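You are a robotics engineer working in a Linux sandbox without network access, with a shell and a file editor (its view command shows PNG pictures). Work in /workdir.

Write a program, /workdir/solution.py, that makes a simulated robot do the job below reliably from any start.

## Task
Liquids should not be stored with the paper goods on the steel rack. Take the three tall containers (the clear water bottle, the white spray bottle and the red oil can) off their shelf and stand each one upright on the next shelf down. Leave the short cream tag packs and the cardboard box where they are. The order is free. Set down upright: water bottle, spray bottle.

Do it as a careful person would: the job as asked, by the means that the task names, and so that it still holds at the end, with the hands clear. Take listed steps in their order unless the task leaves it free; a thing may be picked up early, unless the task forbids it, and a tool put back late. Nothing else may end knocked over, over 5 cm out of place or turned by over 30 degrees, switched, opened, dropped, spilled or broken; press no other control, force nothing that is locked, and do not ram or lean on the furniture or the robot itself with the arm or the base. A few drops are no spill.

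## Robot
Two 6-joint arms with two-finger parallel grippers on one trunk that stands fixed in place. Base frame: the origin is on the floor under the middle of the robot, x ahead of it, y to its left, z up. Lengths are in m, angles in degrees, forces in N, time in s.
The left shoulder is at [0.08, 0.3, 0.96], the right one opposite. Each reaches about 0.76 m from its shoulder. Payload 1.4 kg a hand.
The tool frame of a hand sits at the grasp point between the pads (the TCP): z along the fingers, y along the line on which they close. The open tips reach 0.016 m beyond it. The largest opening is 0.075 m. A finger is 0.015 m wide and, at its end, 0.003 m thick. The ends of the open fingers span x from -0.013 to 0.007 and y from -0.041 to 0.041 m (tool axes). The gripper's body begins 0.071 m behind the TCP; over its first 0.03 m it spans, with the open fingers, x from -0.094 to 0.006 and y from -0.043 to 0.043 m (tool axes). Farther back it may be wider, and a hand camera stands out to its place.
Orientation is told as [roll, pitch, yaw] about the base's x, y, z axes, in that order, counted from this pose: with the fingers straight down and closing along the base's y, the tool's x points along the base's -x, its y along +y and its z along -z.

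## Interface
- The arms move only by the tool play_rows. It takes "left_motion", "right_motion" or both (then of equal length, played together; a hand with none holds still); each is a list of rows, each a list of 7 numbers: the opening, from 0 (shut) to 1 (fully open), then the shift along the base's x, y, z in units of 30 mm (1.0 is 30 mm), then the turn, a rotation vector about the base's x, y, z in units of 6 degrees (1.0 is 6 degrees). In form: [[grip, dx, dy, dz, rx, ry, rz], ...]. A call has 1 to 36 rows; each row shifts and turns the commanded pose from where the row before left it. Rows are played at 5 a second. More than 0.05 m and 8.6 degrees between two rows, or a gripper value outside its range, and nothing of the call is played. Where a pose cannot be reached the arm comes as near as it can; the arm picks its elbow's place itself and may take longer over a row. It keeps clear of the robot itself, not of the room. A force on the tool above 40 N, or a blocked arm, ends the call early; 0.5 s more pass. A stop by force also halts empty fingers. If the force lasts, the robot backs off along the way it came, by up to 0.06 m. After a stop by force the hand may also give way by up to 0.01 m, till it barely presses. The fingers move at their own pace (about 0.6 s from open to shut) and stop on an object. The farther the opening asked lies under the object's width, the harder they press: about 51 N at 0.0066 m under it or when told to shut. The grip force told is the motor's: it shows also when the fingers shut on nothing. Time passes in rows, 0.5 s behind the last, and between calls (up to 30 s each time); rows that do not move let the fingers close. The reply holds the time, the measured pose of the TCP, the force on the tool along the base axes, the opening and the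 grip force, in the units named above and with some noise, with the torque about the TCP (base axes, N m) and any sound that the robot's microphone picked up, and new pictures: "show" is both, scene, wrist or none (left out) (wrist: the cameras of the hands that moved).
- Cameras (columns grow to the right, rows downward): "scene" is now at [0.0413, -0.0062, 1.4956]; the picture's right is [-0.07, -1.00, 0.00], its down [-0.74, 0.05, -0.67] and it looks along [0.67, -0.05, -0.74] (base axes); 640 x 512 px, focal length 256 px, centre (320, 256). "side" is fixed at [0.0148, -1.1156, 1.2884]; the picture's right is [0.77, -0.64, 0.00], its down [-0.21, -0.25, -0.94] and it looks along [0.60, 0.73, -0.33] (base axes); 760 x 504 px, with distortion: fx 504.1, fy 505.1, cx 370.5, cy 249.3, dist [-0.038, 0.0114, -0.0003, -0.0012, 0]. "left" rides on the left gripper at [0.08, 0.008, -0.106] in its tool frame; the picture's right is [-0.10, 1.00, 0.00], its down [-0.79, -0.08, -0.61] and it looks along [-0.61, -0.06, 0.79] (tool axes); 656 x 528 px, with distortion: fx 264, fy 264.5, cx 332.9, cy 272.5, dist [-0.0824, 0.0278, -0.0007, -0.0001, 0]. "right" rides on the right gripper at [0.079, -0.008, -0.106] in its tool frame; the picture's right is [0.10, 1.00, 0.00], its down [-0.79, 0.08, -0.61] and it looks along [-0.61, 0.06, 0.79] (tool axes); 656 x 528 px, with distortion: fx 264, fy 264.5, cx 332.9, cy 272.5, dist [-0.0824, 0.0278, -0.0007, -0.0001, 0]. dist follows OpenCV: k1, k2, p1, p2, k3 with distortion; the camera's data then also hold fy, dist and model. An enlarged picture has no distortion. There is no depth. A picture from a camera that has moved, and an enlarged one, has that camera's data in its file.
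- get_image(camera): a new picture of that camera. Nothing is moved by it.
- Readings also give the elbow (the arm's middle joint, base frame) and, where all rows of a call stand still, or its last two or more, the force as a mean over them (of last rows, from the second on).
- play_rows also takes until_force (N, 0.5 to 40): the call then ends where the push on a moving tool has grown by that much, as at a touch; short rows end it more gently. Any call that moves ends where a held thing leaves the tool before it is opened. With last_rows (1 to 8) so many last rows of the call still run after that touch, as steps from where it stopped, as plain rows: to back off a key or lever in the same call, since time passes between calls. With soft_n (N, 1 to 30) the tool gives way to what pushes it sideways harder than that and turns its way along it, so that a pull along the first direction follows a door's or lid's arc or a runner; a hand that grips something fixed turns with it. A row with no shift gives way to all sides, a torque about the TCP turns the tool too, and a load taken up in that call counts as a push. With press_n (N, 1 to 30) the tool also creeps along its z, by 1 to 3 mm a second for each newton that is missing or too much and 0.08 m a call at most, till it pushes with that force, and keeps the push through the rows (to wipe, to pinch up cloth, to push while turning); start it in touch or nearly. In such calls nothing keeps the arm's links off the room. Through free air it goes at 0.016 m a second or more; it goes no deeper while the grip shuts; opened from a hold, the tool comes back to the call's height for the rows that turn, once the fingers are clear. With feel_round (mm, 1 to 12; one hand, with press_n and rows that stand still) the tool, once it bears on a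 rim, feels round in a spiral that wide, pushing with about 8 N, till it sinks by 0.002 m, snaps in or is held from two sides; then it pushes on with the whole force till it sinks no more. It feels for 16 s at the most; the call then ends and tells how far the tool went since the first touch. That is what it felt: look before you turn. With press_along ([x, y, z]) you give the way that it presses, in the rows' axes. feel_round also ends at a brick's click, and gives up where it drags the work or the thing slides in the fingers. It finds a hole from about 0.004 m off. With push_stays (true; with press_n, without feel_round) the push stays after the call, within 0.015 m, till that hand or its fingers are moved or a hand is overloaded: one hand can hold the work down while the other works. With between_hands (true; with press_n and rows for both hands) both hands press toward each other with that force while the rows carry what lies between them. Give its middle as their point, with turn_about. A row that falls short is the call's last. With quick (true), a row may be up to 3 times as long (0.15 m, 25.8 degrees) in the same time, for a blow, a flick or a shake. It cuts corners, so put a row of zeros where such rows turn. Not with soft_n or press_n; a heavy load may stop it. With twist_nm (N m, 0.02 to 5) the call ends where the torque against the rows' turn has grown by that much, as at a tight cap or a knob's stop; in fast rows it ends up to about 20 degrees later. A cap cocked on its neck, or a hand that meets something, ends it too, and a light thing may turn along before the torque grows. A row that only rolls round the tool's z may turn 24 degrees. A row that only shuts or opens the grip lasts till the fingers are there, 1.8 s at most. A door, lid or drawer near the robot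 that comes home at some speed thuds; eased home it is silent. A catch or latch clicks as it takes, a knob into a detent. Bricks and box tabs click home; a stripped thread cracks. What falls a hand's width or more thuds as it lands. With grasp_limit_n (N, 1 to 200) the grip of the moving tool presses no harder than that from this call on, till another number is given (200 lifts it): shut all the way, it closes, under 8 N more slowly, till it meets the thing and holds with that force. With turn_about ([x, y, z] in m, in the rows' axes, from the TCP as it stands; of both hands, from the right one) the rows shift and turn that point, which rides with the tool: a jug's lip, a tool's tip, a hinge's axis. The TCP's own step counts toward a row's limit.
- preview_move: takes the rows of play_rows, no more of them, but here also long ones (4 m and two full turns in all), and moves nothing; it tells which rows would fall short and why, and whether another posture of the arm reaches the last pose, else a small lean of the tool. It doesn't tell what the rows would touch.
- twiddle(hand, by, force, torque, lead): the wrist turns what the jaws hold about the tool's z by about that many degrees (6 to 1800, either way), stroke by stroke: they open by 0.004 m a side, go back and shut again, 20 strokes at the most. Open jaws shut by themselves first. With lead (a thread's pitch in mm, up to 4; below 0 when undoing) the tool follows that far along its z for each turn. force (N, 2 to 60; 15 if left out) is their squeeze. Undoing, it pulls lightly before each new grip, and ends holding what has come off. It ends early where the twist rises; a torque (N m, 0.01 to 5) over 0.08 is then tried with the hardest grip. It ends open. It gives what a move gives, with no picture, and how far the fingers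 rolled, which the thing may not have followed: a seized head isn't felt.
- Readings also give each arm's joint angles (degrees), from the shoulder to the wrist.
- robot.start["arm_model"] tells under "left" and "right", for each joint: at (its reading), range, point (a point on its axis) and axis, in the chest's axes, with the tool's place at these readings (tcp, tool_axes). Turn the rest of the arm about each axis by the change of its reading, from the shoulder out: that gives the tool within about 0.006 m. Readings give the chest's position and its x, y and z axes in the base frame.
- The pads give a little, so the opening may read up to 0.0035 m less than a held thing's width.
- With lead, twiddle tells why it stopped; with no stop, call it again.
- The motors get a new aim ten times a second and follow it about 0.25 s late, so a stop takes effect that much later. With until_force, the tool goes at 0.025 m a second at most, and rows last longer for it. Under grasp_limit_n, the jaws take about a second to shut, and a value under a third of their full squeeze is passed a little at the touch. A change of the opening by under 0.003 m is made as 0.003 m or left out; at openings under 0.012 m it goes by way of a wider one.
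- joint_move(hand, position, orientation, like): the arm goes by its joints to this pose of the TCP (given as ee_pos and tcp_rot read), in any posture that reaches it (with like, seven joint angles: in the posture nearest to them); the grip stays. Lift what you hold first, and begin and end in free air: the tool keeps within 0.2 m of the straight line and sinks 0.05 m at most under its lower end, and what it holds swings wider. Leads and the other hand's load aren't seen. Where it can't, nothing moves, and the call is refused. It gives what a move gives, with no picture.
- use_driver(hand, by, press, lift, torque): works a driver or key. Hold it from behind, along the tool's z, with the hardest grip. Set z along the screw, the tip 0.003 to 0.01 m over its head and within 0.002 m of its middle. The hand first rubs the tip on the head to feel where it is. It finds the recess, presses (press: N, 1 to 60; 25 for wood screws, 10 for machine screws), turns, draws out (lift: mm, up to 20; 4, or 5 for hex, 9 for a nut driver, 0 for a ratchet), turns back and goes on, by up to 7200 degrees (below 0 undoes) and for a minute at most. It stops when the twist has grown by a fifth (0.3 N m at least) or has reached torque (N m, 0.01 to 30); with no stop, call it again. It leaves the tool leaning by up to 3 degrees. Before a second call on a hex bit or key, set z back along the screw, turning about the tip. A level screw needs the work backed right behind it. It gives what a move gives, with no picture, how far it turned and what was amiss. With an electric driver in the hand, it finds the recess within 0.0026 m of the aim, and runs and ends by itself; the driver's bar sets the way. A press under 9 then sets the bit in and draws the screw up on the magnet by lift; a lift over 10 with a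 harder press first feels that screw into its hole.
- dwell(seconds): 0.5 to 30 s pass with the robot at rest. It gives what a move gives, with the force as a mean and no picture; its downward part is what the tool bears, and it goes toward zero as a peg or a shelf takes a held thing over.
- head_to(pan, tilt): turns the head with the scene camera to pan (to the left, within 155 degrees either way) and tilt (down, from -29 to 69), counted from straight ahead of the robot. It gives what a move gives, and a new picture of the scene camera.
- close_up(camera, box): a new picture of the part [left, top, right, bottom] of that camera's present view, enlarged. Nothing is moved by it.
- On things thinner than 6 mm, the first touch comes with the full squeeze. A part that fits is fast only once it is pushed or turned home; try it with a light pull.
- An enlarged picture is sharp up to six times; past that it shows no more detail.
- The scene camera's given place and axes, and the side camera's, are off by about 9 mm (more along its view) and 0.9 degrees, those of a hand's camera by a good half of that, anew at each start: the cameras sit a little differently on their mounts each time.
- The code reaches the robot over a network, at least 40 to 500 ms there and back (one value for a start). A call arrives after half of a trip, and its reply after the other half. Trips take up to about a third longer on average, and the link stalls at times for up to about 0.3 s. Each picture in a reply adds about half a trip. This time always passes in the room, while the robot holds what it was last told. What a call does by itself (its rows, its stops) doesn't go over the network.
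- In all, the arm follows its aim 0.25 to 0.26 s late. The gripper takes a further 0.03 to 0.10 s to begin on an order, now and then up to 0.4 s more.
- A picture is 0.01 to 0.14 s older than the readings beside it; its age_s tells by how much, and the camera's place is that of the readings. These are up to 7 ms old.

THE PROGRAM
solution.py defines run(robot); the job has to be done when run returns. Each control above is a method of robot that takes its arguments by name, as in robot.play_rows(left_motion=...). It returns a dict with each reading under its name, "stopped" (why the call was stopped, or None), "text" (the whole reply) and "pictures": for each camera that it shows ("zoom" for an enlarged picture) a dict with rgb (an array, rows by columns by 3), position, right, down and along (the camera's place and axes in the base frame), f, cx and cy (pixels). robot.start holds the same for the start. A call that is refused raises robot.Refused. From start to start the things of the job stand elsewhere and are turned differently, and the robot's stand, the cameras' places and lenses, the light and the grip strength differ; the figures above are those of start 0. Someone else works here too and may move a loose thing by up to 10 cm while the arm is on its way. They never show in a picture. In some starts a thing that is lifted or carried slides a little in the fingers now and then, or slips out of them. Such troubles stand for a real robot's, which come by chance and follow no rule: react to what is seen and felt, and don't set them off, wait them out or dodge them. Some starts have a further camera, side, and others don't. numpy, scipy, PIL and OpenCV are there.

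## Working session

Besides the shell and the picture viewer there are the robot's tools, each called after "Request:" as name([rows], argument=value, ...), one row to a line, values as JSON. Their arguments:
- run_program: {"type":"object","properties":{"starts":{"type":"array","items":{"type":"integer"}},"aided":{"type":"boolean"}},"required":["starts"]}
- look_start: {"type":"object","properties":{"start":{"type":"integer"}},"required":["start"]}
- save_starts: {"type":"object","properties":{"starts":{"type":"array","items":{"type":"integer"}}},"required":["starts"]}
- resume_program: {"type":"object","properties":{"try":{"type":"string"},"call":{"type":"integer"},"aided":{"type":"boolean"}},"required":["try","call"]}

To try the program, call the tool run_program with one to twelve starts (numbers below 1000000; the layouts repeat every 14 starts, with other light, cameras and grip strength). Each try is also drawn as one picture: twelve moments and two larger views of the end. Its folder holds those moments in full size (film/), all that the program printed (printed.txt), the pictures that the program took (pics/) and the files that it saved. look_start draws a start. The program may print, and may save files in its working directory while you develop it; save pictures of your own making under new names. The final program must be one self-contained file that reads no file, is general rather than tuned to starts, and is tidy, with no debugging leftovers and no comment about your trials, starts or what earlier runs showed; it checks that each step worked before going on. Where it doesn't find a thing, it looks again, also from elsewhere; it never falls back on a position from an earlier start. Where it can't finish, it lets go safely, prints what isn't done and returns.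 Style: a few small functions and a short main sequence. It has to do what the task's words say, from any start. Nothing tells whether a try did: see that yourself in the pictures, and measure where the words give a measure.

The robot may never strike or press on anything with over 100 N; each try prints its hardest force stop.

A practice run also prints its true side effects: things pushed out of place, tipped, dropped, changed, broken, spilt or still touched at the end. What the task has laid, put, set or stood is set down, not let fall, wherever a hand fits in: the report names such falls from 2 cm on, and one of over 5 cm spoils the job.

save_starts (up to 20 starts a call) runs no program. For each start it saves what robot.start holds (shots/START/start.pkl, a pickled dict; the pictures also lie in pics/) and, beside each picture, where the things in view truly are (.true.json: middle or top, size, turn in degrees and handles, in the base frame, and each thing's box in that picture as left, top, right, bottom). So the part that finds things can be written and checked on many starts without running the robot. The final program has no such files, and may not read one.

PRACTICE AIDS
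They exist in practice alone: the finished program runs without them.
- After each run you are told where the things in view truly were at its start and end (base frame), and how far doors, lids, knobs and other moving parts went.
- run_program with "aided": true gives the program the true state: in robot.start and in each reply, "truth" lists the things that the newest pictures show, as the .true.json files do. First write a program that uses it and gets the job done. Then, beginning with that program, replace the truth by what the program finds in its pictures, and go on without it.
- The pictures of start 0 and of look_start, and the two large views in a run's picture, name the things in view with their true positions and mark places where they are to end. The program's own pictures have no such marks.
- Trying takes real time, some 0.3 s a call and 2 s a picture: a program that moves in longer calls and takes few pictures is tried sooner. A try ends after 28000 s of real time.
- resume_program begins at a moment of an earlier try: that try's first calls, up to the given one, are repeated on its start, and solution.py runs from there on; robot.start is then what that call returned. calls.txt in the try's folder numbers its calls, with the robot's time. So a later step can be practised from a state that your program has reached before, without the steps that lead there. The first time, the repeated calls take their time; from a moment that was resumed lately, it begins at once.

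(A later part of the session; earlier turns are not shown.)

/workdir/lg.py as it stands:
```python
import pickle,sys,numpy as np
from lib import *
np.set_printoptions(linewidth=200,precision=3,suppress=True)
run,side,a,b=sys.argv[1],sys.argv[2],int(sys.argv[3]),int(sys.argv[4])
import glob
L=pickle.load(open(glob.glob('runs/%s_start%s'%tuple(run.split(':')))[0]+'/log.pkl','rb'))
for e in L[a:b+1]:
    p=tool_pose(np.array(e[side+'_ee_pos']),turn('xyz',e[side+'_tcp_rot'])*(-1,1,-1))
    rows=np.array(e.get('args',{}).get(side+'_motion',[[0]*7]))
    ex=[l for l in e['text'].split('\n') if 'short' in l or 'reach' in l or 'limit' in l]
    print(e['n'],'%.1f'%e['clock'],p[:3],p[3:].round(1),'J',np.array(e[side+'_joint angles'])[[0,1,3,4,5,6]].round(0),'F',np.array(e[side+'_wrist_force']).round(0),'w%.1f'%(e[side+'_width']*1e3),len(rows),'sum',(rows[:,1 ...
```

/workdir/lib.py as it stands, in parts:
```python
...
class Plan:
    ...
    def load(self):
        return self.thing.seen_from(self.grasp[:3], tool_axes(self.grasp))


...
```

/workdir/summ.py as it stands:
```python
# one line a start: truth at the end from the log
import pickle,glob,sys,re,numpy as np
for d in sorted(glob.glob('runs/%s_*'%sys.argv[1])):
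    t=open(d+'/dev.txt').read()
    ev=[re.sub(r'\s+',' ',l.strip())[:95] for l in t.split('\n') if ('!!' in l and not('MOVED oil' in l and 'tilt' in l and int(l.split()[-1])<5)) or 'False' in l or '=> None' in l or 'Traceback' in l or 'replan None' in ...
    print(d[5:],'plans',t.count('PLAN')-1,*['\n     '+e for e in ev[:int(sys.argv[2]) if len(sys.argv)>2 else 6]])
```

Request:
run_program(starts=[141,155,139,123,143,157,140,142,144,145,146,147], aided=true)

```text
start 141: the program ran to its end; ended at 237 s after 125 calls; force stops 0; side effects: none; picture: runs/028_start141/film.png
truly, at the start (base frame, m): water bottle middle [0.567, 0.147, 1.054], turned 124.0 degrees; fourth rack shelf top [0.715, -0.15, 0.524], turned -90.0 degrees; spray bottle middle [0.709, 0.107, 1.083], turned 29.0 degrees; oil can middle [0.592, -0.082, 1.041], turned -77.0 degrees; small tag pack middle [0.697, 0.265, 0.966], turned -3.0 degrees; extra large tag pack middle [0.697, -0.245, 0.966], turned 3.0 degrees; small tag pack middle [0.697, 0.35, 0.966], turned -4.0 degrees; lid middle [0.567, 0.147, 1.158], turned 124.0 degrees
truly, at the end (base frame, m): water bottle middle [0.63, 0.301, 0.63], turned 164.0 degrees; fourth rack shelf top [0.715, -0.15, 0.524], turned -90.0 degrees; spray bottle middle [0.605, 0.001, 0.659], turned 27.0 degrees; oil can middle [0.626, -0.15, 0.617], turned -84.0 degrees; small tag pack middle [0.697, 0.35, 0.966], turned -4.0 degrees; small tag pack middle [0.697, 0.265, 0.966], turned -3.0 degrees; extra large tag pack middle [0.697, -0.245, 0.966], turned 3.0 degrees; lid middle [0.63, 0.301, 0.734], turned 164.0 degrees; packing carton middle [0.677, -0.532, 1.008], turned -90.0 degrees
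truly, parts that move: spray bottle trigger turns from 0 (shut) to 20 (open) degrees: -0 at the start, -0 to -0 on the way, -0 at the end
water bottle: stands on the lower shelf
spray bottle: stands on the lower shelf
oil can: stands on the lower shelf

start 155: the program ran to its end; ended at 238 s after 125 calls; force stops 0; side effects: none; picture: runs/028_start155/film.png
truly, at the start (base frame, m): water bottle middle [0.567, 0.147, 1.054], turned 124.0 degrees; fourth rack shelf top [0.715, -0.15, 0.524], turned -90.0 degrees; spray bottle middle [0.709, 0.107, 1.083], turned 29.0 degrees; oil can middle [0.592, -0.082, 1.041], turned -77.0 degrees; small tag pack middle [0.697, 0.265, 0.966], turned -3.0 degrees; extra large tag pack middle [0.697, -0.245, 0.966], turned 3.0 degrees; small tag pack middle [0.697, 0.35, 0.966], turned -4.0 degrees; lid middle [0.567, 0.147, 1.158], turned 124.0 degrees
truly, at the end (base frame, m): water bottle middle [0.632, 0.293, 0.63], turned 163.0 degrees; fourth rack shelf top [0.715, -0.15, 0.524], turned -90.0 degrees; spray bottle middle [0.645, 0.029, 0.659], turned 27.0 degrees; oil can middle [0.63, -0.16, 0.617], turned -84.0 degrees; small tag pack middle [0.697, 0.35, 0.966], turned -4.0 degrees; small tag pack middle [0.697, 0.265, 0.966], turned -3.0 degrees; extra large tag pack middle [0.697, -0.245, 0.966], turned 3.0 degrees; packing carton middle [0.677, -0.532, 1.008], turned -90.0 degrees; lid middle [0.632, 0.293, 0.734], turned 163.0 degrees
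truly, parts that move: spray bottle trigger turns from 0 (shut) to 20 (open) degrees: -0 at the start, -0 to -0 on the way, -0 at the end
water bottle: stands on the lower shelf
spray bottle: stands on the lower shelf
oil can: stands on the lower shelf

start 139: the program ran to its end; ended at 273 s after 140 calls; force stops 0; side effects: none; picture: runs/028_start139/film.png
truly, at the start (base frame, m): water bottle middle [0.694, 0.124, 1.054], turned 90.0 degrees; fourth rack shelf top [0.715, -0.15, 0.524], turned -90.0 degrees; spray bottle middle [0.595, 0.061, 1.083], turned 77.0 degrees; oil can middle [0.712, -0.122, 1.041], turned -154.0 degrees; small tag pack middle [0.63, 0.265, 0.966], turned -3.0 degrees; small tag pack middle [0.63, 0.35, 0.966], turned -4.0 degrees; extra large tag pack middle [0.63, -0.245, 0.966], turned 3.0 degrees
truly, at the end (base frame, m): water bottle middle [0.627, 0.329, 0.63], turned 136.0 degrees; fourth rack shelf top [0.715, -0.15, 0.524], turned -90.0 degrees; spray bottle middle [0.604, 0.004, 0.659], turned 84.0 degrees; oil can middle [0.601, -0.151, 0.617], turned -108.0 degrees; small tag pack middle [0.63, 0.35, 0.966], turned -4.0 degrees; small tag pack middle [0.63, 0.265, 0.966], turned -3.0 degrees; extra large tag pack middle [0.63, -0.245, 0.966], turned 3.0 degrees; lid middle [0.627, 0.329, 0.734], turned 136.0 degrees; packing carton middle [0.677, -0.532, 1.008], turned -90.0 degrees
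truly, parts that move: spray bottle trigger turns from 0 (shut) to 20 (open) degrees: -0 at the start, -0 to -0 on the way, -0 at the end; cardboard box left flap turns from -90 (shut) to 60 (open) degrees: 7 at the start, 7 to 7 on the way, 7 at the end; cardboard box front flap turns from -90 (shut) to 60 (open) degrees: 6 at the start, 6 to 6 on the way, 6 at the end
water bottle: stands on the lower shelf
spray bottle: stands on the lower shelf
oil can: stands on the lower shelf

start 123: the program ran to its end; ended at 291 s after 135 calls; force stops 0; side effects: none; picture: runs/028_start123/film.png
truly, at the start (base frame, m): water bottle middle [0.707, 0.054, 1.054], turned -80.0 degrees; fourth rack shelf top [0.715, -0.2, 0.524], turned -90.0 degrees; spray bottle middle [0.64, -0.118, 1.083], turned -16.0 degrees; oil can middle [0.625, -0.253, 1.041], turned 13.0 degrees; small tag pack middle [0.58, 0.228, 0.966], turned -4.0 degrees; extra large tag pack middle [0.58, -0.367, 0.966], turned 3.0 degrees; small tag pack middle [0.58, 0.143, 0.966], turned -3.0 degrees
truly, at the end (base frame, m): water bottle middle [0.597, 0.254, 0.63], turned -30.0 degrees; fourth rack shelf top [0.715, -0.2, 0.524], turned -90.0 degrees; spray bottle middle [0.616, 0.033, 0.659], turned -14.0 degrees; oil can middle [0.645, -0.151, 0.617], turned -21.0 degrees; extra large tag pack middle [0.58, -0.367, 0.966], turned 3.0 degrees; small tag pack middle [0.58, 0.228, 0.966], turned -4.0 degrees; small tag pack middle [0.58, 0.143, 0.966], turned -3.0 degrees; lid middle [0.597, 0.254, 0.734], turned -30.0 degrees; masking tape middle [0.576, 0.292, 1.384], turned -76.0 degrees; packing carton middle [0.677, -0.582, 1.008], turned -90.0 degrees
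truly, parts that move: spray bottle trigger turns from 0 (shut) to 20 (open) degrees: -0 at the start, -0 to -0 on the way, -0 at the end
water bottle: stands on the lower shelf
spray bottle: stands on the lower shelf
oil can: stands on the lower shelf

start 143: the program ran to its end; ended at 279 s after 122 calls; force stops 0; side effects: none; picture: runs/028_start143/film.png
truly, at the start (base frame, m): water bottle middle [0.593, 0.158, 1.054], turned 135.0 degrees; fourth rack shelf top [0.715, -0.1, 0.524], turned -90.0 degrees; spray bottle middle [0.7, 0.035, 1.083], turned -104.0 degrees; oil can middle [0.633, -0.131, 1.041], turned -11.0 degrees; small tag pack middle [0.58, 0.333, 0.966], turned -4.0 degrees; extra large tag pack middle [0.58, -0.262, 0.966], turned 3.0 degrees; small tag pack middle [0.58, 0.248, 0.966], turned -3.0 degrees; lid middle [0.593, 0.158, 1.158], turned 135.0 degrees; packing carton middle [0.677, -0.482, 1.008], turned -90.0 degrees; hand brush middle [0.59, -0.4, 0.563], turned -90.0 degrees
truly, at the end (base frame, m): water bottle middle [0.627, 0.286, 0.63], turned 179.0 degrees; fourth rack shelf top [0.715, -0.1, 0.524], turned -90.0 degrees; spray bottle middle [0.615, 0.131, 0.659], turned -74.0 degrees; oil can middle [0.701, -0.136, 0.617], turned -42.0 degrees; small tag pack middle [0.58, 0.333, 0.966], turned -4.0 degrees; small tag pack middle [0.58, 0.248, 0.966], turned -3.0 degrees; extra large tag pack middle [0.58, -0.262, 0.966], turned 3.0 degrees; packing carton middle [0.677, -0.482, 1.008], turned -90.0 degrees
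truly, parts that move: spray bottle trigger turns from 0 (shut) to 20 (open) degrees: -0 at the start, -0 to -0 on the way, -0 at the end
water bottle: stands on the lower shelf
spray bottle: stands on the lower shelf
oil can: stands on the lower shelf

start 157: the program ran to its end; ended at 265 s after 137 calls; force stops 0; side effects: none; picture: runs/028_start157/film.png
truly, at the start (base frame, m): water bottle middle [0.593, 0.158, 1.054], turned 135.0 degrees; fourth rack shelf top [0.715, -0.1, 0.524], turned -90.0 degrees; spray bottle middle [0.7, 0.035, 1.083], turned -104.0 degrees; oil can middle [0.633, -0.131, 1.041], turned -11.0 degrees; small tag pack middle [0.58, 0.333, 0.966], turned -4.0 degrees; small tag pack middle [0.58, 0.248, 0.966], turned -3.0 degrees; extra large tag pack middle [0.58, -0.262, 0.966], turned 3.0 degrees; lid middle [0.593, 0.158, 1.158], turned 135.0 degrees; packing carton middle [0.677, -0.482, 1.008], turned -90.0 degrees; hand brush middle [0.59, -0.4, 0.563], turned -90.0 degrees
truly, at the end (base frame, m): water bottle middle [0.624, 0.294, 0.63], turned -179.0 degrees; fourth rack shelf top [0.715, -0.1, 0.524], turned -90.0 degrees; spray bottle middle [0.605, -0.124, 0.659], turned -121.0 degrees; oil can middle [0.667, -0.09, 0.617], turned -58.0 degrees; extra large tag pack middle [0.58, -0.262, 0.966], turned 3.0 degrees; small tag pack middle [0.58, 0.333, 0.966], turned -4.0 degrees; small tag pack middle [0.58, 0.248, 0.966], turned -3.0 degrees; packing carton middle [0.677, -0.482, 1.008], turned -90.0 degrees
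truly, parts that move: spray bottle trigger turns from 0 (shut) to 20 (open) degrees: -0 at the start, -0 to -0 on the way, -0 at the end; cardboard box left flap turns from -90 (shut) to 60 (open) degrees: 7 at the start, 7 to 7 on the way, 7 at the end
water bottle: stands on the lower shelf
spray bottle: stands on the lower shelf
oil can: NOT DONE, is not seen standing on the lower shelf

start 140: the program ran to its end; ended at 241 s after 125 calls; force stops 0; side effects: none; picture: runs/028_start140/film.png
truly, at the start (base frame, m): water bottle middle [0.72, 0.18, 1.054], turned 107.0 degrees; fourth rack shelf top [0.715, -0.15, 0.524], turned -90.0 degrees; spray bottle middle [0.652, 0.025, 1.083], turned 9.0 degrees; oil can middle [0.626, -0.12, 1.041], turned 0.0 degrees; small tag pack middle [0.626, 0.265, 0.966], turned -3.0 degrees; small tag pack middle [0.626, 0.35, 0.966], turned -4.0 degrees; extra large tag pack middle [0.626, -0.245, 0.966], turned 3.0 degrees
truly, at the end (base frame, m): water bottle middle [0.586, 0.301, 0.63], turned 144.0 degrees; fourth rack shelf top [0.715, -0.15, 0.524], turned -90.0 degrees; spray bottle middle [0.616, 0.096, 0.659], turned 0.0 degrees; oil can middle [0.67, -0.128, 0.617], turned -29.0 degrees; extra large tag pack middle [0.626, -0.245, 0.966], turned 3.0 degrees; small tag pack middle [0.626, 0.35, 0.966], turned -4.0 degrees; small tag pack middle [0.626, 0.265, 0.966], turned -3.0 degrees; lid middle [0.586, 0.301, 0.734], turned 144.0 degrees; packing carton middle [0.677, -0.532, 1.008], turned -90.0 degrees; masking tape middle [0.576, 0.342, 1.384], turned -76.0 degrees
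truly, parts that move: spray bottle trigger turns from 0 (shut) to 20 (open) degrees: -0 at the start, -0 to -0 on the way, -0 at the end
water bottle: stands on the lower shelf
spray bottle: stands on the lower shelf
oil can: stands on the lower shelf

start 142: the program ran to its end; ended at 288 s after 143 calls; force stops 0; side effects: spray tipped; spray on the floor; spray was dropped, not set down; picture: runs/028_start142/film.png
truly, at the start (base frame, m): water bottle middle [0.632, 0.206, 1.054], turned -140.0 degrees; fourth rack shelf top [0.715, -0.15, 0.524], turned -90.0 degrees; spray bottle middle [0.589, 0.057, 1.083], turned -128.0 degrees; oil can middle [0.657, -0.07, 1.041], turned -178.0 degrees; small tag pack middle [0.58, 0.317, 0.966], turned -3.0 degrees; small tag pack middle [0.58, 0.402, 0.966], turned -4.0 degrees; extra large tag pack middle [0.58, -0.193, 0.966], turned 3.0 degrees; lid middle [0.632, 0.206, 1.158], turned -140.0 degrees
truly, at the end (base frame, m): water bottle middle [0.623, 0.305, 0.63], turned -109.0 degrees; fourth rack shelf top [0.715, -0.15, 0.524], turned -90.0 degrees; spray bottle middle [0.396, 0.162, 0.027], turned -24.0 degrees; oil can middle [0.624, -0.172, 0.617], turned -164.0 degrees; small tag pack middle [0.58, 0.317, 0.966], turned -3.0 degrees; extra large tag pack middle [0.58, -0.193, 0.966], turned 3.0 degrees; small tag pack middle [0.58, 0.402, 0.966], turned -4.0 degrees; packing carton middle [0.677, -0.532, 1.008], turned -90.0 degrees; masking tape middle [0.576, 0.342, 1.384], turned -76.0 degrees; lid middle [0.623, 0.305, 0.734], turned -109.0 degrees
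truly, parts that move: spray bottle trigger turns from 0 (shut) to 20 (open) degrees: -0 at the start, -0 to -0 on the way, -0 at the end; cardboard box left flap turns from -90 (shut) to 60 (open) degrees: 7 at the start, 7 to 7 on the way, 7 at the end; cardboard box front flap turns from -90 (shut) to 60 (open) degrees: 6 at the start, 6 to 6 on the way, 6 at the end
water bottle: stands on the lower shelf
spray bottle: NOT DONE, is not seen standing on the lower shelf
oil can: stands on the lower shelf

start 144: the program ran to its end; ended at 280 s after 128 calls; force stops 0; side effects: none; picture: runs/028_start144/film.png
truly, at the start (base frame, m): water bottle middle [0.572, 0.178, 1.054], turned 129.0 degrees; fourth rack shelf top [0.715, -0.15, 0.524], turned -90.0 degrees; spray bottle middle [0.635, 0.018, 1.083], turned 88.0 degrees; oil can middle [0.584, -0.12, 1.041], turned -2.0 degrees; small tag pack middle [0.617, 0.265, 0.966], turned -3.0 degrees; small tag pack middle [0.617, 0.35, 0.966], turned -4.0 degrees; extra large tag pack middle [0.617, -0.245, 0.966], turned 3.0 degrees; lid middle [0.572, 0.178, 1.158], turned 129.0 degrees
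truly, at the end (base frame, m): water bottle middle [0.622, 0.294, 0.63], turned 172.0 degrees; fourth rack shelf top [0.715, -0.15, 0.524], turned -90.0 degrees; spray bottle middle [0.661, 0.061, 0.659], turned 137.0 degrees; oil can middle [0.626, -0.19, 0.617], turned -60.0 degrees; small tag pack middle [0.617, 0.35, 0.966], turned -4.0 degrees; small tag pack middle [0.617, 0.265, 0.966], turned -3.0 degrees; extra large tag pack middle [0.617, -0.245, 0.966], turned 3.0 degrees; lid middle [0.622, 0.294, 0.734], turned 172.0 degrees; packing carton middle [0.677, -0.532, 1.008], turned -90.0 degrees; masking tape middle [0.576, 0.342, 1.384], turned -76.0 degrees
truly, parts that move: spray bottle trigger turns from 0 (shut) to 20 (open) degrees: -0 at the start, -0 to -0 on the way, -0 at the end
water bottle: stands on the lower shelf
spray bottle: stands on the lower shelf
oil can: stands on the lower shelf

start 145: the program ran to its end; ended at 234 s after 122 calls; force stops 0; side effects: none; picture: runs/028_start145/film.png
truly, at the start (base frame, m): water bottle middle [0.669, 0.084, 1.054], turned 123.0 degrees; fourth rack shelf top [0.715, -0.15, 0.524], turned -90.0 degrees; spray bottle middle [0.602, -0.02, 1.083], turned 164.0 degrees; oil can middle [0.584, -0.129, 1.041], turned -179.0 degrees; small tag pack middle [0.58, 0.308, 0.966], turned -4.0 degrees; extra large tag pack middle [0.58, -0.287, 0.966], turned 3.0 degrees; small tag pack middle [0.58, 0.223, 0.966], turned -3.0 degrees
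truly, at the end (base frame, m): water bottle middle [0.593, 0.295, 0.63], turned 163.0 degrees; fourth rack shelf top [0.715, -0.15, 0.524], turned -90.0 degrees; spray bottle middle [0.61, 0.034, 0.659], turned 153.0 degrees; oil can middle [0.63, -0.183, 0.617], turned 179.0 degrees; extra large tag pack middle [0.58, -0.287, 0.966], turned 3.0 degrees; small tag pack middle [0.58, 0.308, 0.966], turned -4.0 degrees; small tag pack middle [0.58, 0.223, 0.966], turned -3.0 degrees; lid middle [0.593, 0.295, 0.734], turned 163.0 degrees; packing carton middle [0.677, -0.532, 1.008], turned -90.0 degrees; masking tape middle [0.576, 0.342, 1.384], turned -76.0 degrees
truly, parts that move: spray bottle trigger turns from 0 (shut) to 20 (open) degrees: -0 at the start, -0 to -0 on the way, -0 at the end; cardboard box left flap turns from -90 (shut) to 60 (open) degrees: 7 at the start, 7 to 7 on the way, 7 at the end; cardboard box front flap turns from -90 (shut) to 60 (open) degrees: 6 at the start, 6 to 6 on the way, 6 at the end
water bottle: stands on the lower shelf
spray bottle: stands on the lower shelf
oil can: stands on the lower shelf

start 146: the program ran to its end; ended at 245 s after 125 calls; force stops 0; side effects: none; picture: runs/028_start146/film.png
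truly, at the start (base frame, m): water bottle middle [0.694, 0.177, 1.054], turned 109.0 degrees; fourth rack shelf top [0.715, -0.15, 0.524], turned -90.0 degrees; spray bottle middle [0.567, 0.109, 1.083], turned 148.0 degrees; oil can middle [0.605, -0.053, 1.041], turned -17.0 degrees; small tag pack middle [0.58, 0.345, 0.966], turned -3.0 degrees; small tag pack middle [0.58, 0.43, 0.966], turned -4.0 degrees; extra large tag pack middle [0.58, -0.165, 0.966], turned 3.0 degrees
truly, at the end (base frame, m): water bottle middle [0.627, 0.319, 0.63], turned 129.0 degrees; fourth rack shelf top [0.715, -0.15, 0.524], turned -90.0 degrees; spray bottle middle [0.635, 0.131, 0.659], turned 171.0 degrees; oil can middle [0.643, -0.066, 0.617], turned 53.0 degrees; small tag pack middle [0.58, 0.345, 0.966], turned -3.0 degrees; small tag pack middle [0.58, 0.43, 0.966], turned -4.0 degrees; extra large tag pack middle [0.58, -0.165, 0.966], turned 3.0 degrees; packing carton middle [0.677, -0.532, 1.008], turned -90.0 degrees; lid middle [0.627, 0.319, 0.734], turned 129.0 degrees; masking tape middle [0.576, 0.342, 1.384], turned -76.0 degrees
truly, parts that move: spray bottle trigger turns from 0 (shut) to 20 (open) degrees: -0 at the start, -0 to -0 on the way, -0 at the end
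water bottle: stands on the lower shelf
spray bottle: stands on the lower shelf
oil can: stands on the lower shelf

start 147: the program ran to its end; ended at 239 s after 122 calls; force stops 0; side effects: none; picture: runs/028_start147/film.png
truly, at the start (base frame, m): water bottle middle [0.527, 0.14, 1.054], turned -137.0 degrees; fourth rack shelf top [0.715, -0.15, 0.524], turned -90.0 degrees; spray bottle middle [0.642, 0.13, 1.083], turned 173.0 degrees; oil can middle [0.593, -0.049, 1.041], turned 3.0 degrees; small tag pack middle [0.58, 0.329, 0.966], turned -3.0 degrees; small tag pack middle [0.58, 0.414, 0.966], turned -4.0 degrees; extra large tag pack middle [0.58, -0.181, 0.966], turned 3.0 degrees; lid middle [0.527, 0.14, 1.158], turned -137.0 degrees
truly, at the end (base frame, m): water bottle middle [0.62, 0.268, 0.63], turned -95.0 degrees; fourth rack shelf top [0.715, -0.15, 0.524], turned -90.0 degrees; spray bottle middle [0.667, 0.04, 0.659], turned -172.0 degrees; oil can middle [0.672, -0.126, 0.617], turned -60.0 degrees; small tag pack middle [0.58, 0.329, 0.966], turned -3.0 degrees; small tag pack middle [0.58, 0.414, 0.966], turned -4.0 degrees; extra large tag pack middle [0.58, -0.181, 0.966], turned 3.0 degrees; packing carton middle [0.677, -0.532, 1.008], turned -90.0 degrees; lid middle [0.62, 0.268, 0.734], turned -95.0 degrees
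truly, parts that move: spray bottle trigger turns from 0 (shut) to 20 (open) degrees: -0 at the start, -0 to -0 on the way, -0 at the end
water bottle: stands on the lower shelf
spray bottle: stands on the lower shelf
oil can: stands on the lower shelf
```

```bash
cd /workdir && python3 summ.py 028 12; grep -v 'still\|zoom' runs/028_start142/dev.txt | sed -n '/PLAN spray/,$p' | cut -c1-150 | head -24; grep -v 'still\|zoom' runs/028_start157/dev.txt | sed -n '/PLAN oil/,$p' | cut -c1-150|head -50; grep -h still runs/028*/dev.txt | awk '{print $(NF-5),$(NF-4),$(NF-3),$(NF-2),$(NF-1),$NF}' | sort | sed -n '1,4p;$p'; grep -h still runs/028*/dev.txt | sed 's/.*\[//; s/\]//' | awk '{d=sqrt($1*$1+$2*$2); if(d>m)m=d} END{print "max shift",m}'
```

```text
028_start123 plans 4 
     close_in False [-119 10 22 -0 -3 -1] bias [ 12 1 6 0 3 0] 
     => None
028_start139 plans 4 
     close_in False [ -1 2 -11 0 1 0] bias [ 4 8 -18 2 8 -1] 
     => None
028_start140 plans 3
028_start141 plans 3 
     !! 62 MOVED oil can [0.592, -0.082, 1.041] [0.594, -0.088, 1.041] -77.0 -77.0 tilt 5
028_start142 plans 3 
     !! 64 stopped in row 15 (right hand): the held thing left the tool; the commanded 
     !! 64 heard: thud, thud 
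     carry False w0.0 [ 0 0 0 0 0 0] 
     => None
028_start143 plans 3 
     !! 59 MOVED oil can [0.633, -0.131, 1.041] [0.646, -0.132, 1.041] -11.0 -17.0 tilt 9
028_start144 plans 3
028_start145 plans 3
028_start146 plans 3 
     !! 97 MOVED oil can [0.605, -0.053, 1.041] [0.615, -0.055, 1.041] -17.0 -18.0 tilt 5
028_start147 plans 3
028_start155 plans 3 
     !! 62 MOVED oil can [0.592, -0.082, 1.041] [0.596, -0.088, 1.041] -77.0 -77.0 tilt 5
028_start157 plans 3
PLAN spray bottle right (0, 0.188) [ 0.578  0.048  1.136 17.934 -6.     0.   ] cost 2.5 end [ 0.603  0.125 15.     0.   ] 8.6s
   52 realign  sc 0.84 d [ 12   2 -15   4   5   1] lean 7 err [ -1  -2  -2  -0   0  -0] w53.8 T [-18   9 -14] y2 t0
   55 realign  sc 0.81 d [  3  -4  -2   2   0  -0] lean 2 err [ -1   2   4  -0  -1  -0] w53.8 T [ -7  -3  -2] y1 t0
   58 realign  sc 0.76 d [  3  -1  -1   0  -0  -0] lean 0 err [  3  -1   1   0   0   0] w53.8 T [ -4  -5  -1] y0 t0
  close_in True [ -1  -1   2   0   0   0] bias [ 19   2 -10   0   4   4]
  replan 1.4 [ 0.615  0.029 60.    -5.828]
   63 carry    sc 0.54 d [  8   1 -11   2   8  -2] lean 11 err [  4   4 -13  -0   2   2] w32.0 T [-31 -25   7] y2 t13
   63 carry    sc 0.56 d [  6   0  -4   2   9  -5] lean 12 err [  4   4 -13  -0   2   2] w32.0 T [-32 -30   5] y-2 t13
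   !! 64 stopped in row 15 (right hand): the held thing left the tool; the commanded
   !! 64 heard: thud, thud
  carry False w0.0 [  0   0   0   0   0   0]
  => None
  look 75 0.5 spray bottle 0.26 [0.631 0.306] 21 T [232 146 632] y45 t91
  look 80 0.5 spray bottle 0.24 [0.62  0.314] -115 T [220 153 632] y-91 t91
  look 85 0.9 spray bottle 0.15 [ 0.425 -0.594] -75 T [ 25 -755 1056] y-51 t91
  look 90 0.9 spray bottle 0.19 [0.527 0.41 ] -147 T [127 249 1056] y-123 t91
PLAN oil can right (0.003, 0.105) [ 0.622 -0.078  1.053  2.66  24.     0.   ] cost 1.0 end [ 0.612 -0.21   0.    24.   ] 3.2s
   93 realign  sc 0.75 d [  2   3   6   0   0   0] lean 1 err [ -2  -1  -2   0   0  -0] w74.9 T [ -7  -3   6] y1 t0
   96 realign  sc 0.74 d [ -2  -4  -1   0  -1   0] lean 1 err [ -2  -1   1  -1   0  -0] w74.9 T [ -8 -10  -1] y1 t0
   99 realign  sc 0.72 d [ -1  -0  -1   0   0  -0] lean 0 err [  1   3   3   0  -1   0] w74.9 T [ -9  -7  -1] y0 t0
  close_in True [  2   3   4   0  -1   0] bias [ 17   1  -6   1   4   5]
  replan 1.0 [ 0.583 -0.178 15.    23.273]
  104 carry    sc 0.72 d [ -3   2   1  -0  -2  -2] lean 1 err [  2   0  -6   0   1   1] w38.6 T [-17  -6   6] y-2 t4
  107 stand_up sc 0.74 d [ -7   0  -3   0   2   1] lean 1 err [  9  -0   9   0  -1  -0] w36.7 T [-13  -3  -1] y-1 t1
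PLAN oil can left (-0.078, 0.183) [  0.596  -0.119   1.131  -5.446   2.    -90.   ] cost 2.1 end [  0.629  -0.019 -60.      2.   ] 8.0s
   52 realign  sc 0.77 d [  2   5   1  -3  -0  -0] lean 3 err [ -1   2   4   0   0   0] w74.9 T [ 18  -3   2] y-0 t0
   55 realign  sc 0.82 d [ -2   4   2  -1  -1   1] lean 1 err [ -2  -1   5   0  -1  -0] w74.9 T [ 17   4   2] y1 t0
   58 realign  sc 0.82 d [ -2   1   1   0  -1   0] lean 1 err [  0  -0   1  -0  -0  -0] w74.9 T [ 16   4   1] y0 t0
  close_in True [  2  -1   1  -0  -0  -0] bias [-21   2  25   2  -3  -5]
  replan 1.8 [  0.629  -0.051 -60.      1.764]
   !! 59 MOVED oil can [0.633, -0.131, 1.041] [0.639, -0.132, 1.041] -11.0 -11.0 tilt 3
   63 carry    sc 0.77 d [  6  -1   1   1  -3   2] lean 5 err [  7  -3 -13   1   1  -0] w7.7 T [ 24 -14  -1] y1 t8
   66 stand_up sc 0.24 d [ -5  11   5  -0   2   1] lean 1 err [  6  -4   6   0  -1   0] w6.6 T [  5  -3   2] y-4 t6
   66 stand_up sc 0.80 d [  9   9   6  12   2   5] lean 13 err [  6  -4   6   0  -1   0] w6.6 T [ 43   3  -3] y0 t6
   73 let_go   sc 0.81 d [ -3  17  -1  -5  -1   0] lean 7 err [  5  -3  -0  -0   0   0] w75.0 T [ 37  -5  -3] y-1 t0
   76 let_go   sc 0.83 d [ -3  -3   0   0   0  -1] lean 7 err [ -5   0 -18   0   2  -2] w75.0 T [ 34  -3  -3] y-1 t0
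   79 let_go   sc 0.78 d [  3   3  -4   0   1   0] lean 7 err [  1  -0   2   0  -0   0] w75.0 T [ 36  -2  -6] y-1 t0
  => [ 0.717 -0.113  0.524]
PLAN spray bottle left (0, 0.188) [ 0.709  0.036  1.136  1.611 -6.     0.   ] cost 4.9 end [ 0.621 -0.09   0.     0.   ] 7.5s
   87 realign  sc 0.83 d [ -6  -7  -6   1   1  -0] lean 2 err [ -1   4   1  -0   0  -0] w54.0 T [ -0   2  -6] y1 t0
   90 realign  sc 0.85 d [  2   4  -1   0  -0  -1] lean 0 err [ -2  -1   5   0  -1  -0] w54.0 T [ 12  10  -1] y0 t0
   93 realign  sc 0.82 d [  1   0  -0   0  -1  -0] lean 1 err [  1   0   1   0  -0  -0] w54.0 T [ 13   6  -0] y1 t0
  close_in True [ -0   0   2   0  -0  -0] bias [-24  -0  19   1  -2  -3]
  replan 6.1 [  0.62   -0.125 -15.     -0.335]
   98 carry    sc 0.74 d [ -0  -1   0   1  -0  -2] lean 3 err [  9  -2 -13   1   1  -1] w30.2 T [ 20  -3  -4] y0 t9
  101 stand_up sc 0.86 d [  0   1   0  -0   0   0] lean 1 err [  8  -7   6  -1  -0  -0] w30.2 T [ 11  -1   0] y-1 t0
  108 let_go   sc 0.84 d [ -1   0  -0  -0  -0   2] lean 1 err [  4  -3   0  -0   0  -0] w54.3 T [ 11  -3   1] y1 t0
  111 let_go   sc 0.88 d [ -2  -2   3   0   0  -1] lean 1 err [ -2   4 -18  -0   2   1] w54.3 T [  9  -3   4] y0 t0
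  114 let_go   sc 0.87 d [  4  -3   1  -0   1   3] lean 1 err [  2  -1   4   0  -1  -0] w54.3 T [  7  -7   5] y3 t0
  => [ 0.61  -0.135  0.524]
  look 123 0.5 water bottle 0.73 [0.637 0.299] 4 T [ 13   5   0] y0 t0
  look 123 0.5 spray bottle 0.61 [ 0.619 -0.129] -123 T [ 16  -1   0] y-2 t0
  look 123 0.5 oil can      0.23 [ 0.656 -0.068] 130 T [-24  43   0] y-172 t0
  look 128 0.5 oil can      0.18 [ 0.604 -0.495] -9 T [-76 -383   0] y49 t0
  look 133 0.9 oil can      0.14 [0.539 0.275] 159 T [-141 387 424] y-143 t0
  look 138 0.9 oil can      0.14 [ 0.539 -0.283] -162 T [-141 -172 424] y-104 t0
PLAN None 0.0s
sc 0.00 [ 0 0 0]
sc 0.42 [ 1 -0 0]
sc 0.58 [ 0 -0 0]
sc 0.59 [ 1 -0 -0]
sc 0.90 [ 0 -1 -0]
max shift 3
```

View /workdir/runs/028_start142/film.png

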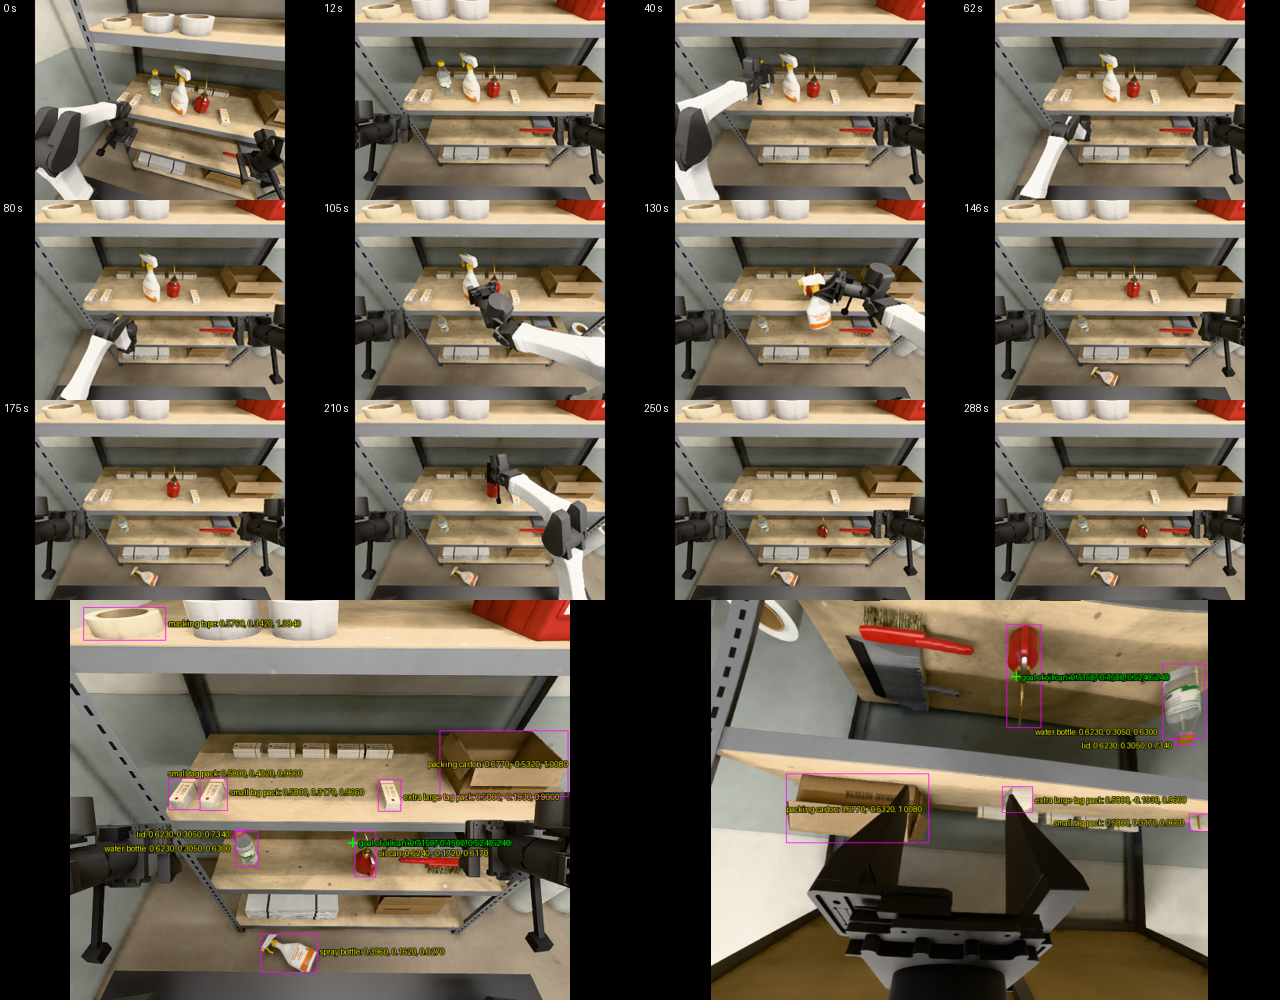

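```bash
cd /workdir && cat replay.py; python3 lg.py 028:142 right 59 65 2>&1 | cut -c1-250; python3 - <<'E'
import pickle,numpy as np
np.set_printoptions(linewidth=200,precision=1,suppress=True)
L=pickle.load(open('runs/028_start142/log.pkl','rb'))
for n in range(58,67):
    print(n,L[n]['call'],L[n].get('clock'),L[n].get('right_width'),L[n].get('right_gripper_force'),L[n].get('right_ee_pos'),L[n].get('right_tcp_rot'),[(t['centre'],t['yaw'],t.get('tilt')) for t in L[n].get('truth',[]) if t['name']=='spray bottle'])
print(np.cumsum(np.array(L[64]['args']['right_motion'])[:,1:]*[30,30,30,6,6,6],0)[:22])
E
```

```text
# replay.py RUN:START CALL SIDE NAME CUT,CUT,.. -> writes solution.py that plays that call in pieces
import pickle,sys,glob
run,call,side,name,cuts=sys.argv[1:6]
L=pickle.load(open(glob.glob('runs/%s_start%s'%tuple(run.split(':')))[0]+'/log.pkl','rb'))
rows=[[round(x,4) for x in r] for r in L[int(call)]['args'][side+'_motion']]
print(len(rows))
open('solution.py','w').write(open('final.py').read()+f'''
def run(robot):
    np.set_printoptions(precision=3,suppress=True,linewidth=200)
    rows={rows}; cuts=[0,{cuts},len(rows)]
    for a,b in zip(cuts,cuts[1:]):
        r=robot.play_rows({side}_motion=rows[a:b],show="wrist")
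        p=tool_pose(np.array(r["{side}_ee_pos"]),turn("xyz",r["{side}_tcp_rot"])*(-1,1,-1))
        t=[t for t in r["truth"] if t["name"].startswith("{name}")]
        print(b,p[:3],p[3:].round(0),"w%.1f"%(1e3*r["{side}_width"]),np.round(r["{side}_wrist_force"]),t and (((t[0]["centre"]-p[:3])@turn("z",p[3])*1e3).round(),t[0]["centre"],t[0]["tilt"],t[0]["foot_top_z"][0]),(r["stopped"] or "")[:70])
''')
59 122.8 [0.597 0.051 1.128] [18.5 -2.   5. ] J [ 38.  31.  78. -21. 109.   4.] F [-4. -2. -0.] w30.4 5 sum [0. 0. 0.]  []
60 124.0 [0.597 0.051 1.128] [18.6 -2.   5. ] J [ 38.  31.  78. -21. 109.   4.] F [-4. -2.  0.] w30.4 1 sum [0 0 0]  []
61 128.9 [ 0.423 -0.069  1.152] [74.   0.6  7. ] J [ 12.  -3. 113. -18.  28.   6.] F [ 5.  2. -5.] w32.0 21 sum [-181. -123.   77.]  []
62 130.0 [ 0.423 -0.069  1.152] [74.   0.6  7. ] J [ 12.  -3. 113. -18.  28.   6.] F [ 4.  1. -5.] w32.0 1 sum [0 0 0]  []
Traceback (most recent call last):
  File "/workdir/lg.py", line 8, in <module>
    p=tool_pose(np.array(e[side+'_ee_pos']),turn('xyz',e[side+'_tcp_rot'])*(-1,1,-1))
                         ~^^^^^^^^^^^^^^^^
KeyError: 'right_ee_pos'
58 get_image None None None None None [([0.589, 0.057, 1.083], -128.0, 0)]
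59 play_rows 122.8 0.0304 53.9 [0.5966, 0.0506, 1.1284] [111.2, -84.6, -92.6] [([0.589, 0.057, 1.083], -129.0, 1)]
60 dwell 124.0 0.0304 53.6 [0.5966, 0.0506, 1.1284] [111.2, -84.6, -92.5] [([0.589, 0.057, 1.083], -129.0, 1)]
61 play_rows 128.9 0.032 53.9 [0.4234, -0.0692, 1.1519] [85.4, -83.0, -11.4] [([0.413, -0.064, 1.092], -75.0, 13)]
62 dwell 130.0 0.032 54.0 [0.4235, -0.0692, 1.1518] [85.4, -83.0, -11.4] [([0.413, -0.064, 1.092], -75.0, 13)]
63 get_image None None None None None [([0.413, -0.064, 1.092], -75.0, 13)]
64 play_rows 135.8 0.0 38.3 [0.4372, 0.2552, 0.893] [171.1, -76.8, -106.8] [([0.401, 0.16, 0.032], -23.0, 91)]
65 dwell 136.9 0.0 38.4 [0.4372, 0.2552, 0.893] [171.1, -76.8, -106.9] [([0.396, 0.162, 0.027], -24.0, 91)]
66 play_rows 143.2 0.0 37.6 [0.3173, -0.3186, 1.018] [3.8, -40.7, -5.9] [([0.396, 0.162, 0.027], -24.0, 91)]
[[   0.3    6.6   -6.2    0.2   -0.1   -0.1]
 [   1.3   26.6  -24.9    0.8   -0.4   -0.6]
 [   2.7   53.2  -49.7    1.7   -0.6   -1.2]
 [   3.9   79.8  -74.5    2.6   -0.7   -1.8]
 [   5.1  106.4  -99.4    3.4   -0.6   -2.4]
 [   6.   132.8 -124.5    4.2   -0.5   -3. ]
 [   6.8  159.2 -149.6    5.    -0.2   -3.7]
 [   7.4  185.5 -174.7    5.7    0.1   -4.3]
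 [   8.   211.9 -199.8    6.3    0.5   -4.9]
 [   8.5  238.3 -224.9    6.9    0.8   -5.5]
 [   8.9  264.8 -249.9    7.4    1.2   -6.1]
 [   9.4  291.4 -274.8    7.9    1.7   -6.7]
 [   9.8  318.1 -299.5    8.3    2.1   -7.3]
 [  18.9  329.8 -316.8    9.4    2.3   -9.9]
 [  43.8  314.1 -320.5   11.6    2.   -16. ]
 [  68.7  298.2 -324.6   13.6    1.7  -22.2]
 [  93.6  282.4 -329.    15.6    1.3  -28.4]
 [ 118.6  266.5 -333.7   17.4    0.8  -34.6]
 [ 143.6  250.7 -338.8   19.1    0.2  -40.9]
 [ 164.2  234.8 -342.8   19.9   -0.6  -44.6]
 [ 172.2  218.9 -343.6   18.7   -1.9  -40.9]
 [ 180.3  203.  -345.3   17.3   -3.   -37.2]]
```

```bash
cd /workdir && python3 replay.py 028:142 64 right spray 3,6,8,10,12,14,16 && sed -i 's/r=robot.play_rows(right_motion=rows\[a:b\],show="wrist")/r=robot.play_rows(right_motion=rows[a:b],show="both")/' solution.py
```

```text
36
```

Request:
resume_program(try="028_start142", call=63, aided=true)

```text
start 142: the program ran to its end; ended at 143 s after 8 calls; force stops 0; side effects: spray tipped; spray was dropped, not set down; spray bottle was let fall 11 cm into its place; picture: runs/029_start142/film.png
truly, at the start (base frame, m): water bottle middle [0.632, 0.206, 1.054], turned -140.0 degrees; fourth rack shelf top [0.715, -0.15, 0.524], turned -90.0 degrees; spray bottle middle [0.589, 0.057, 1.083], turned -128.0 degrees; oil can middle [0.657, -0.07, 1.041], turned -178.0 degrees; small tag pack middle [0.58, 0.317, 0.966], turned -3.0 degrees; small tag pack middle [0.58, 0.402, 0.966], turned -4.0 degrees; extra large tag pack middle [0.58, -0.193, 0.966], turned 3.0 degrees; lid middle [0.632, 0.206, 1.158], turned -140.0 degrees
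truly, at the end (base frame, m): water bottle middle [0.623, 0.305, 0.63], turned -109.0 degrees; fourth rack shelf top [0.715, -0.15, 0.524], turned -90.0 degrees; spray bottle middle [0.721, 0.161, 0.552], turned -10.0 degrees; oil can middle [0.657, -0.07, 1.041], turned -178.0 degrees; large tag pack middle [0.8, 0.022, 0.966], turned -90.0 degrees; medium tag pack middle [0.8, 0.142, 0.966], turned -90.0 degrees; lid middle [0.623, 0.305, 0.734], turned -109.0 degrees; large tag pack middle [0.8, -0.098, 0.966], turned -90.0 degrees; extra large tag pack middle [0.58, -0.193, 0.966], turned 3.0 degrees; small tag pack middle [0.58, 0.317, 0.966], turned -3.0 degrees; medium tag pack middle [0.8, 0.262, 0.966], turned -90.0 degrees; small tag pack middle [0.58, 0.402, 0.966], turned -4.0 degrees; extra large tag pack middle [0.8, -0.198, 0.966], turned -90.0 degrees; spray bottle trigger middle [0.701, 0.257, 0.552], turned to -0.0 degrees (shut 0.0, open 20.0); masking tape middle [0.576, 0.342, 1.384], turned -76.0 degrees
truly, parts that move: spray bottle trigger turns from 0 (shut) to 20 (open) degrees: -0 at the start, -0 to -0 on the way, -0 at the end
3 [ 0.416 -0.019  1.099] [73.  1.  7.] w32.4 [ 4.  2. -5.] (array([  4.,  10., -62.]), [0.407, -0.012, 1.036], 13, 0.891) 
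6 [0.417 0.058 1.011] [71.  2.  7.] w32.4 [-0. -0. -6.] (array([  1.,  10., -63.]), [0.408, 0.062, 0.948], 14, 0.802) 
8 [0.413 0.105 0.943] [70.  3.  6.] w32.4 [-4. -3. -5.] (array([ -1.,  11., -64.]), [0.402, 0.108, 0.879], 15, 0.732) 
10 [0.413 0.154 0.895] [68.  3.  6.] w32.4 [-5. -4. -7.] (array([ -1.,  10., -66.]), [0.403, 0.157, 0.829], 15, 0.683) 
12 [0.41  0.204 0.838] [67.  3.  6.] w32.4 [-6. -8. -2.] (array([  0.,   9., -67.]), [0.402, 0.208, 0.771], 14, 0.625) 
14 [0.424 0.242 0.794] [64.  2.  5.] w32.4 [ -6. -10.  -1.] (array([ -1.,   7., -68.]), [0.418, 0.245, 0.726], 13, 0.581) 
16 [0.475 0.213 0.777] [51.  0.  4.] w32.4 [-7. -9. -0.] (array([  0.,   6., -67.]), [0.471, 0.217, 0.71], 11, 0.566) 
36 [0.637 0.055 0.825] [ 56. -18.  -3.] w0.0 [-0. -0.  1.] (array([ 135.,  -10., -273.]), [0.721, 0.161, 0.552], 91, 0.519) stopped in row 11 (right hand): the held thing left the tool; the comm
```

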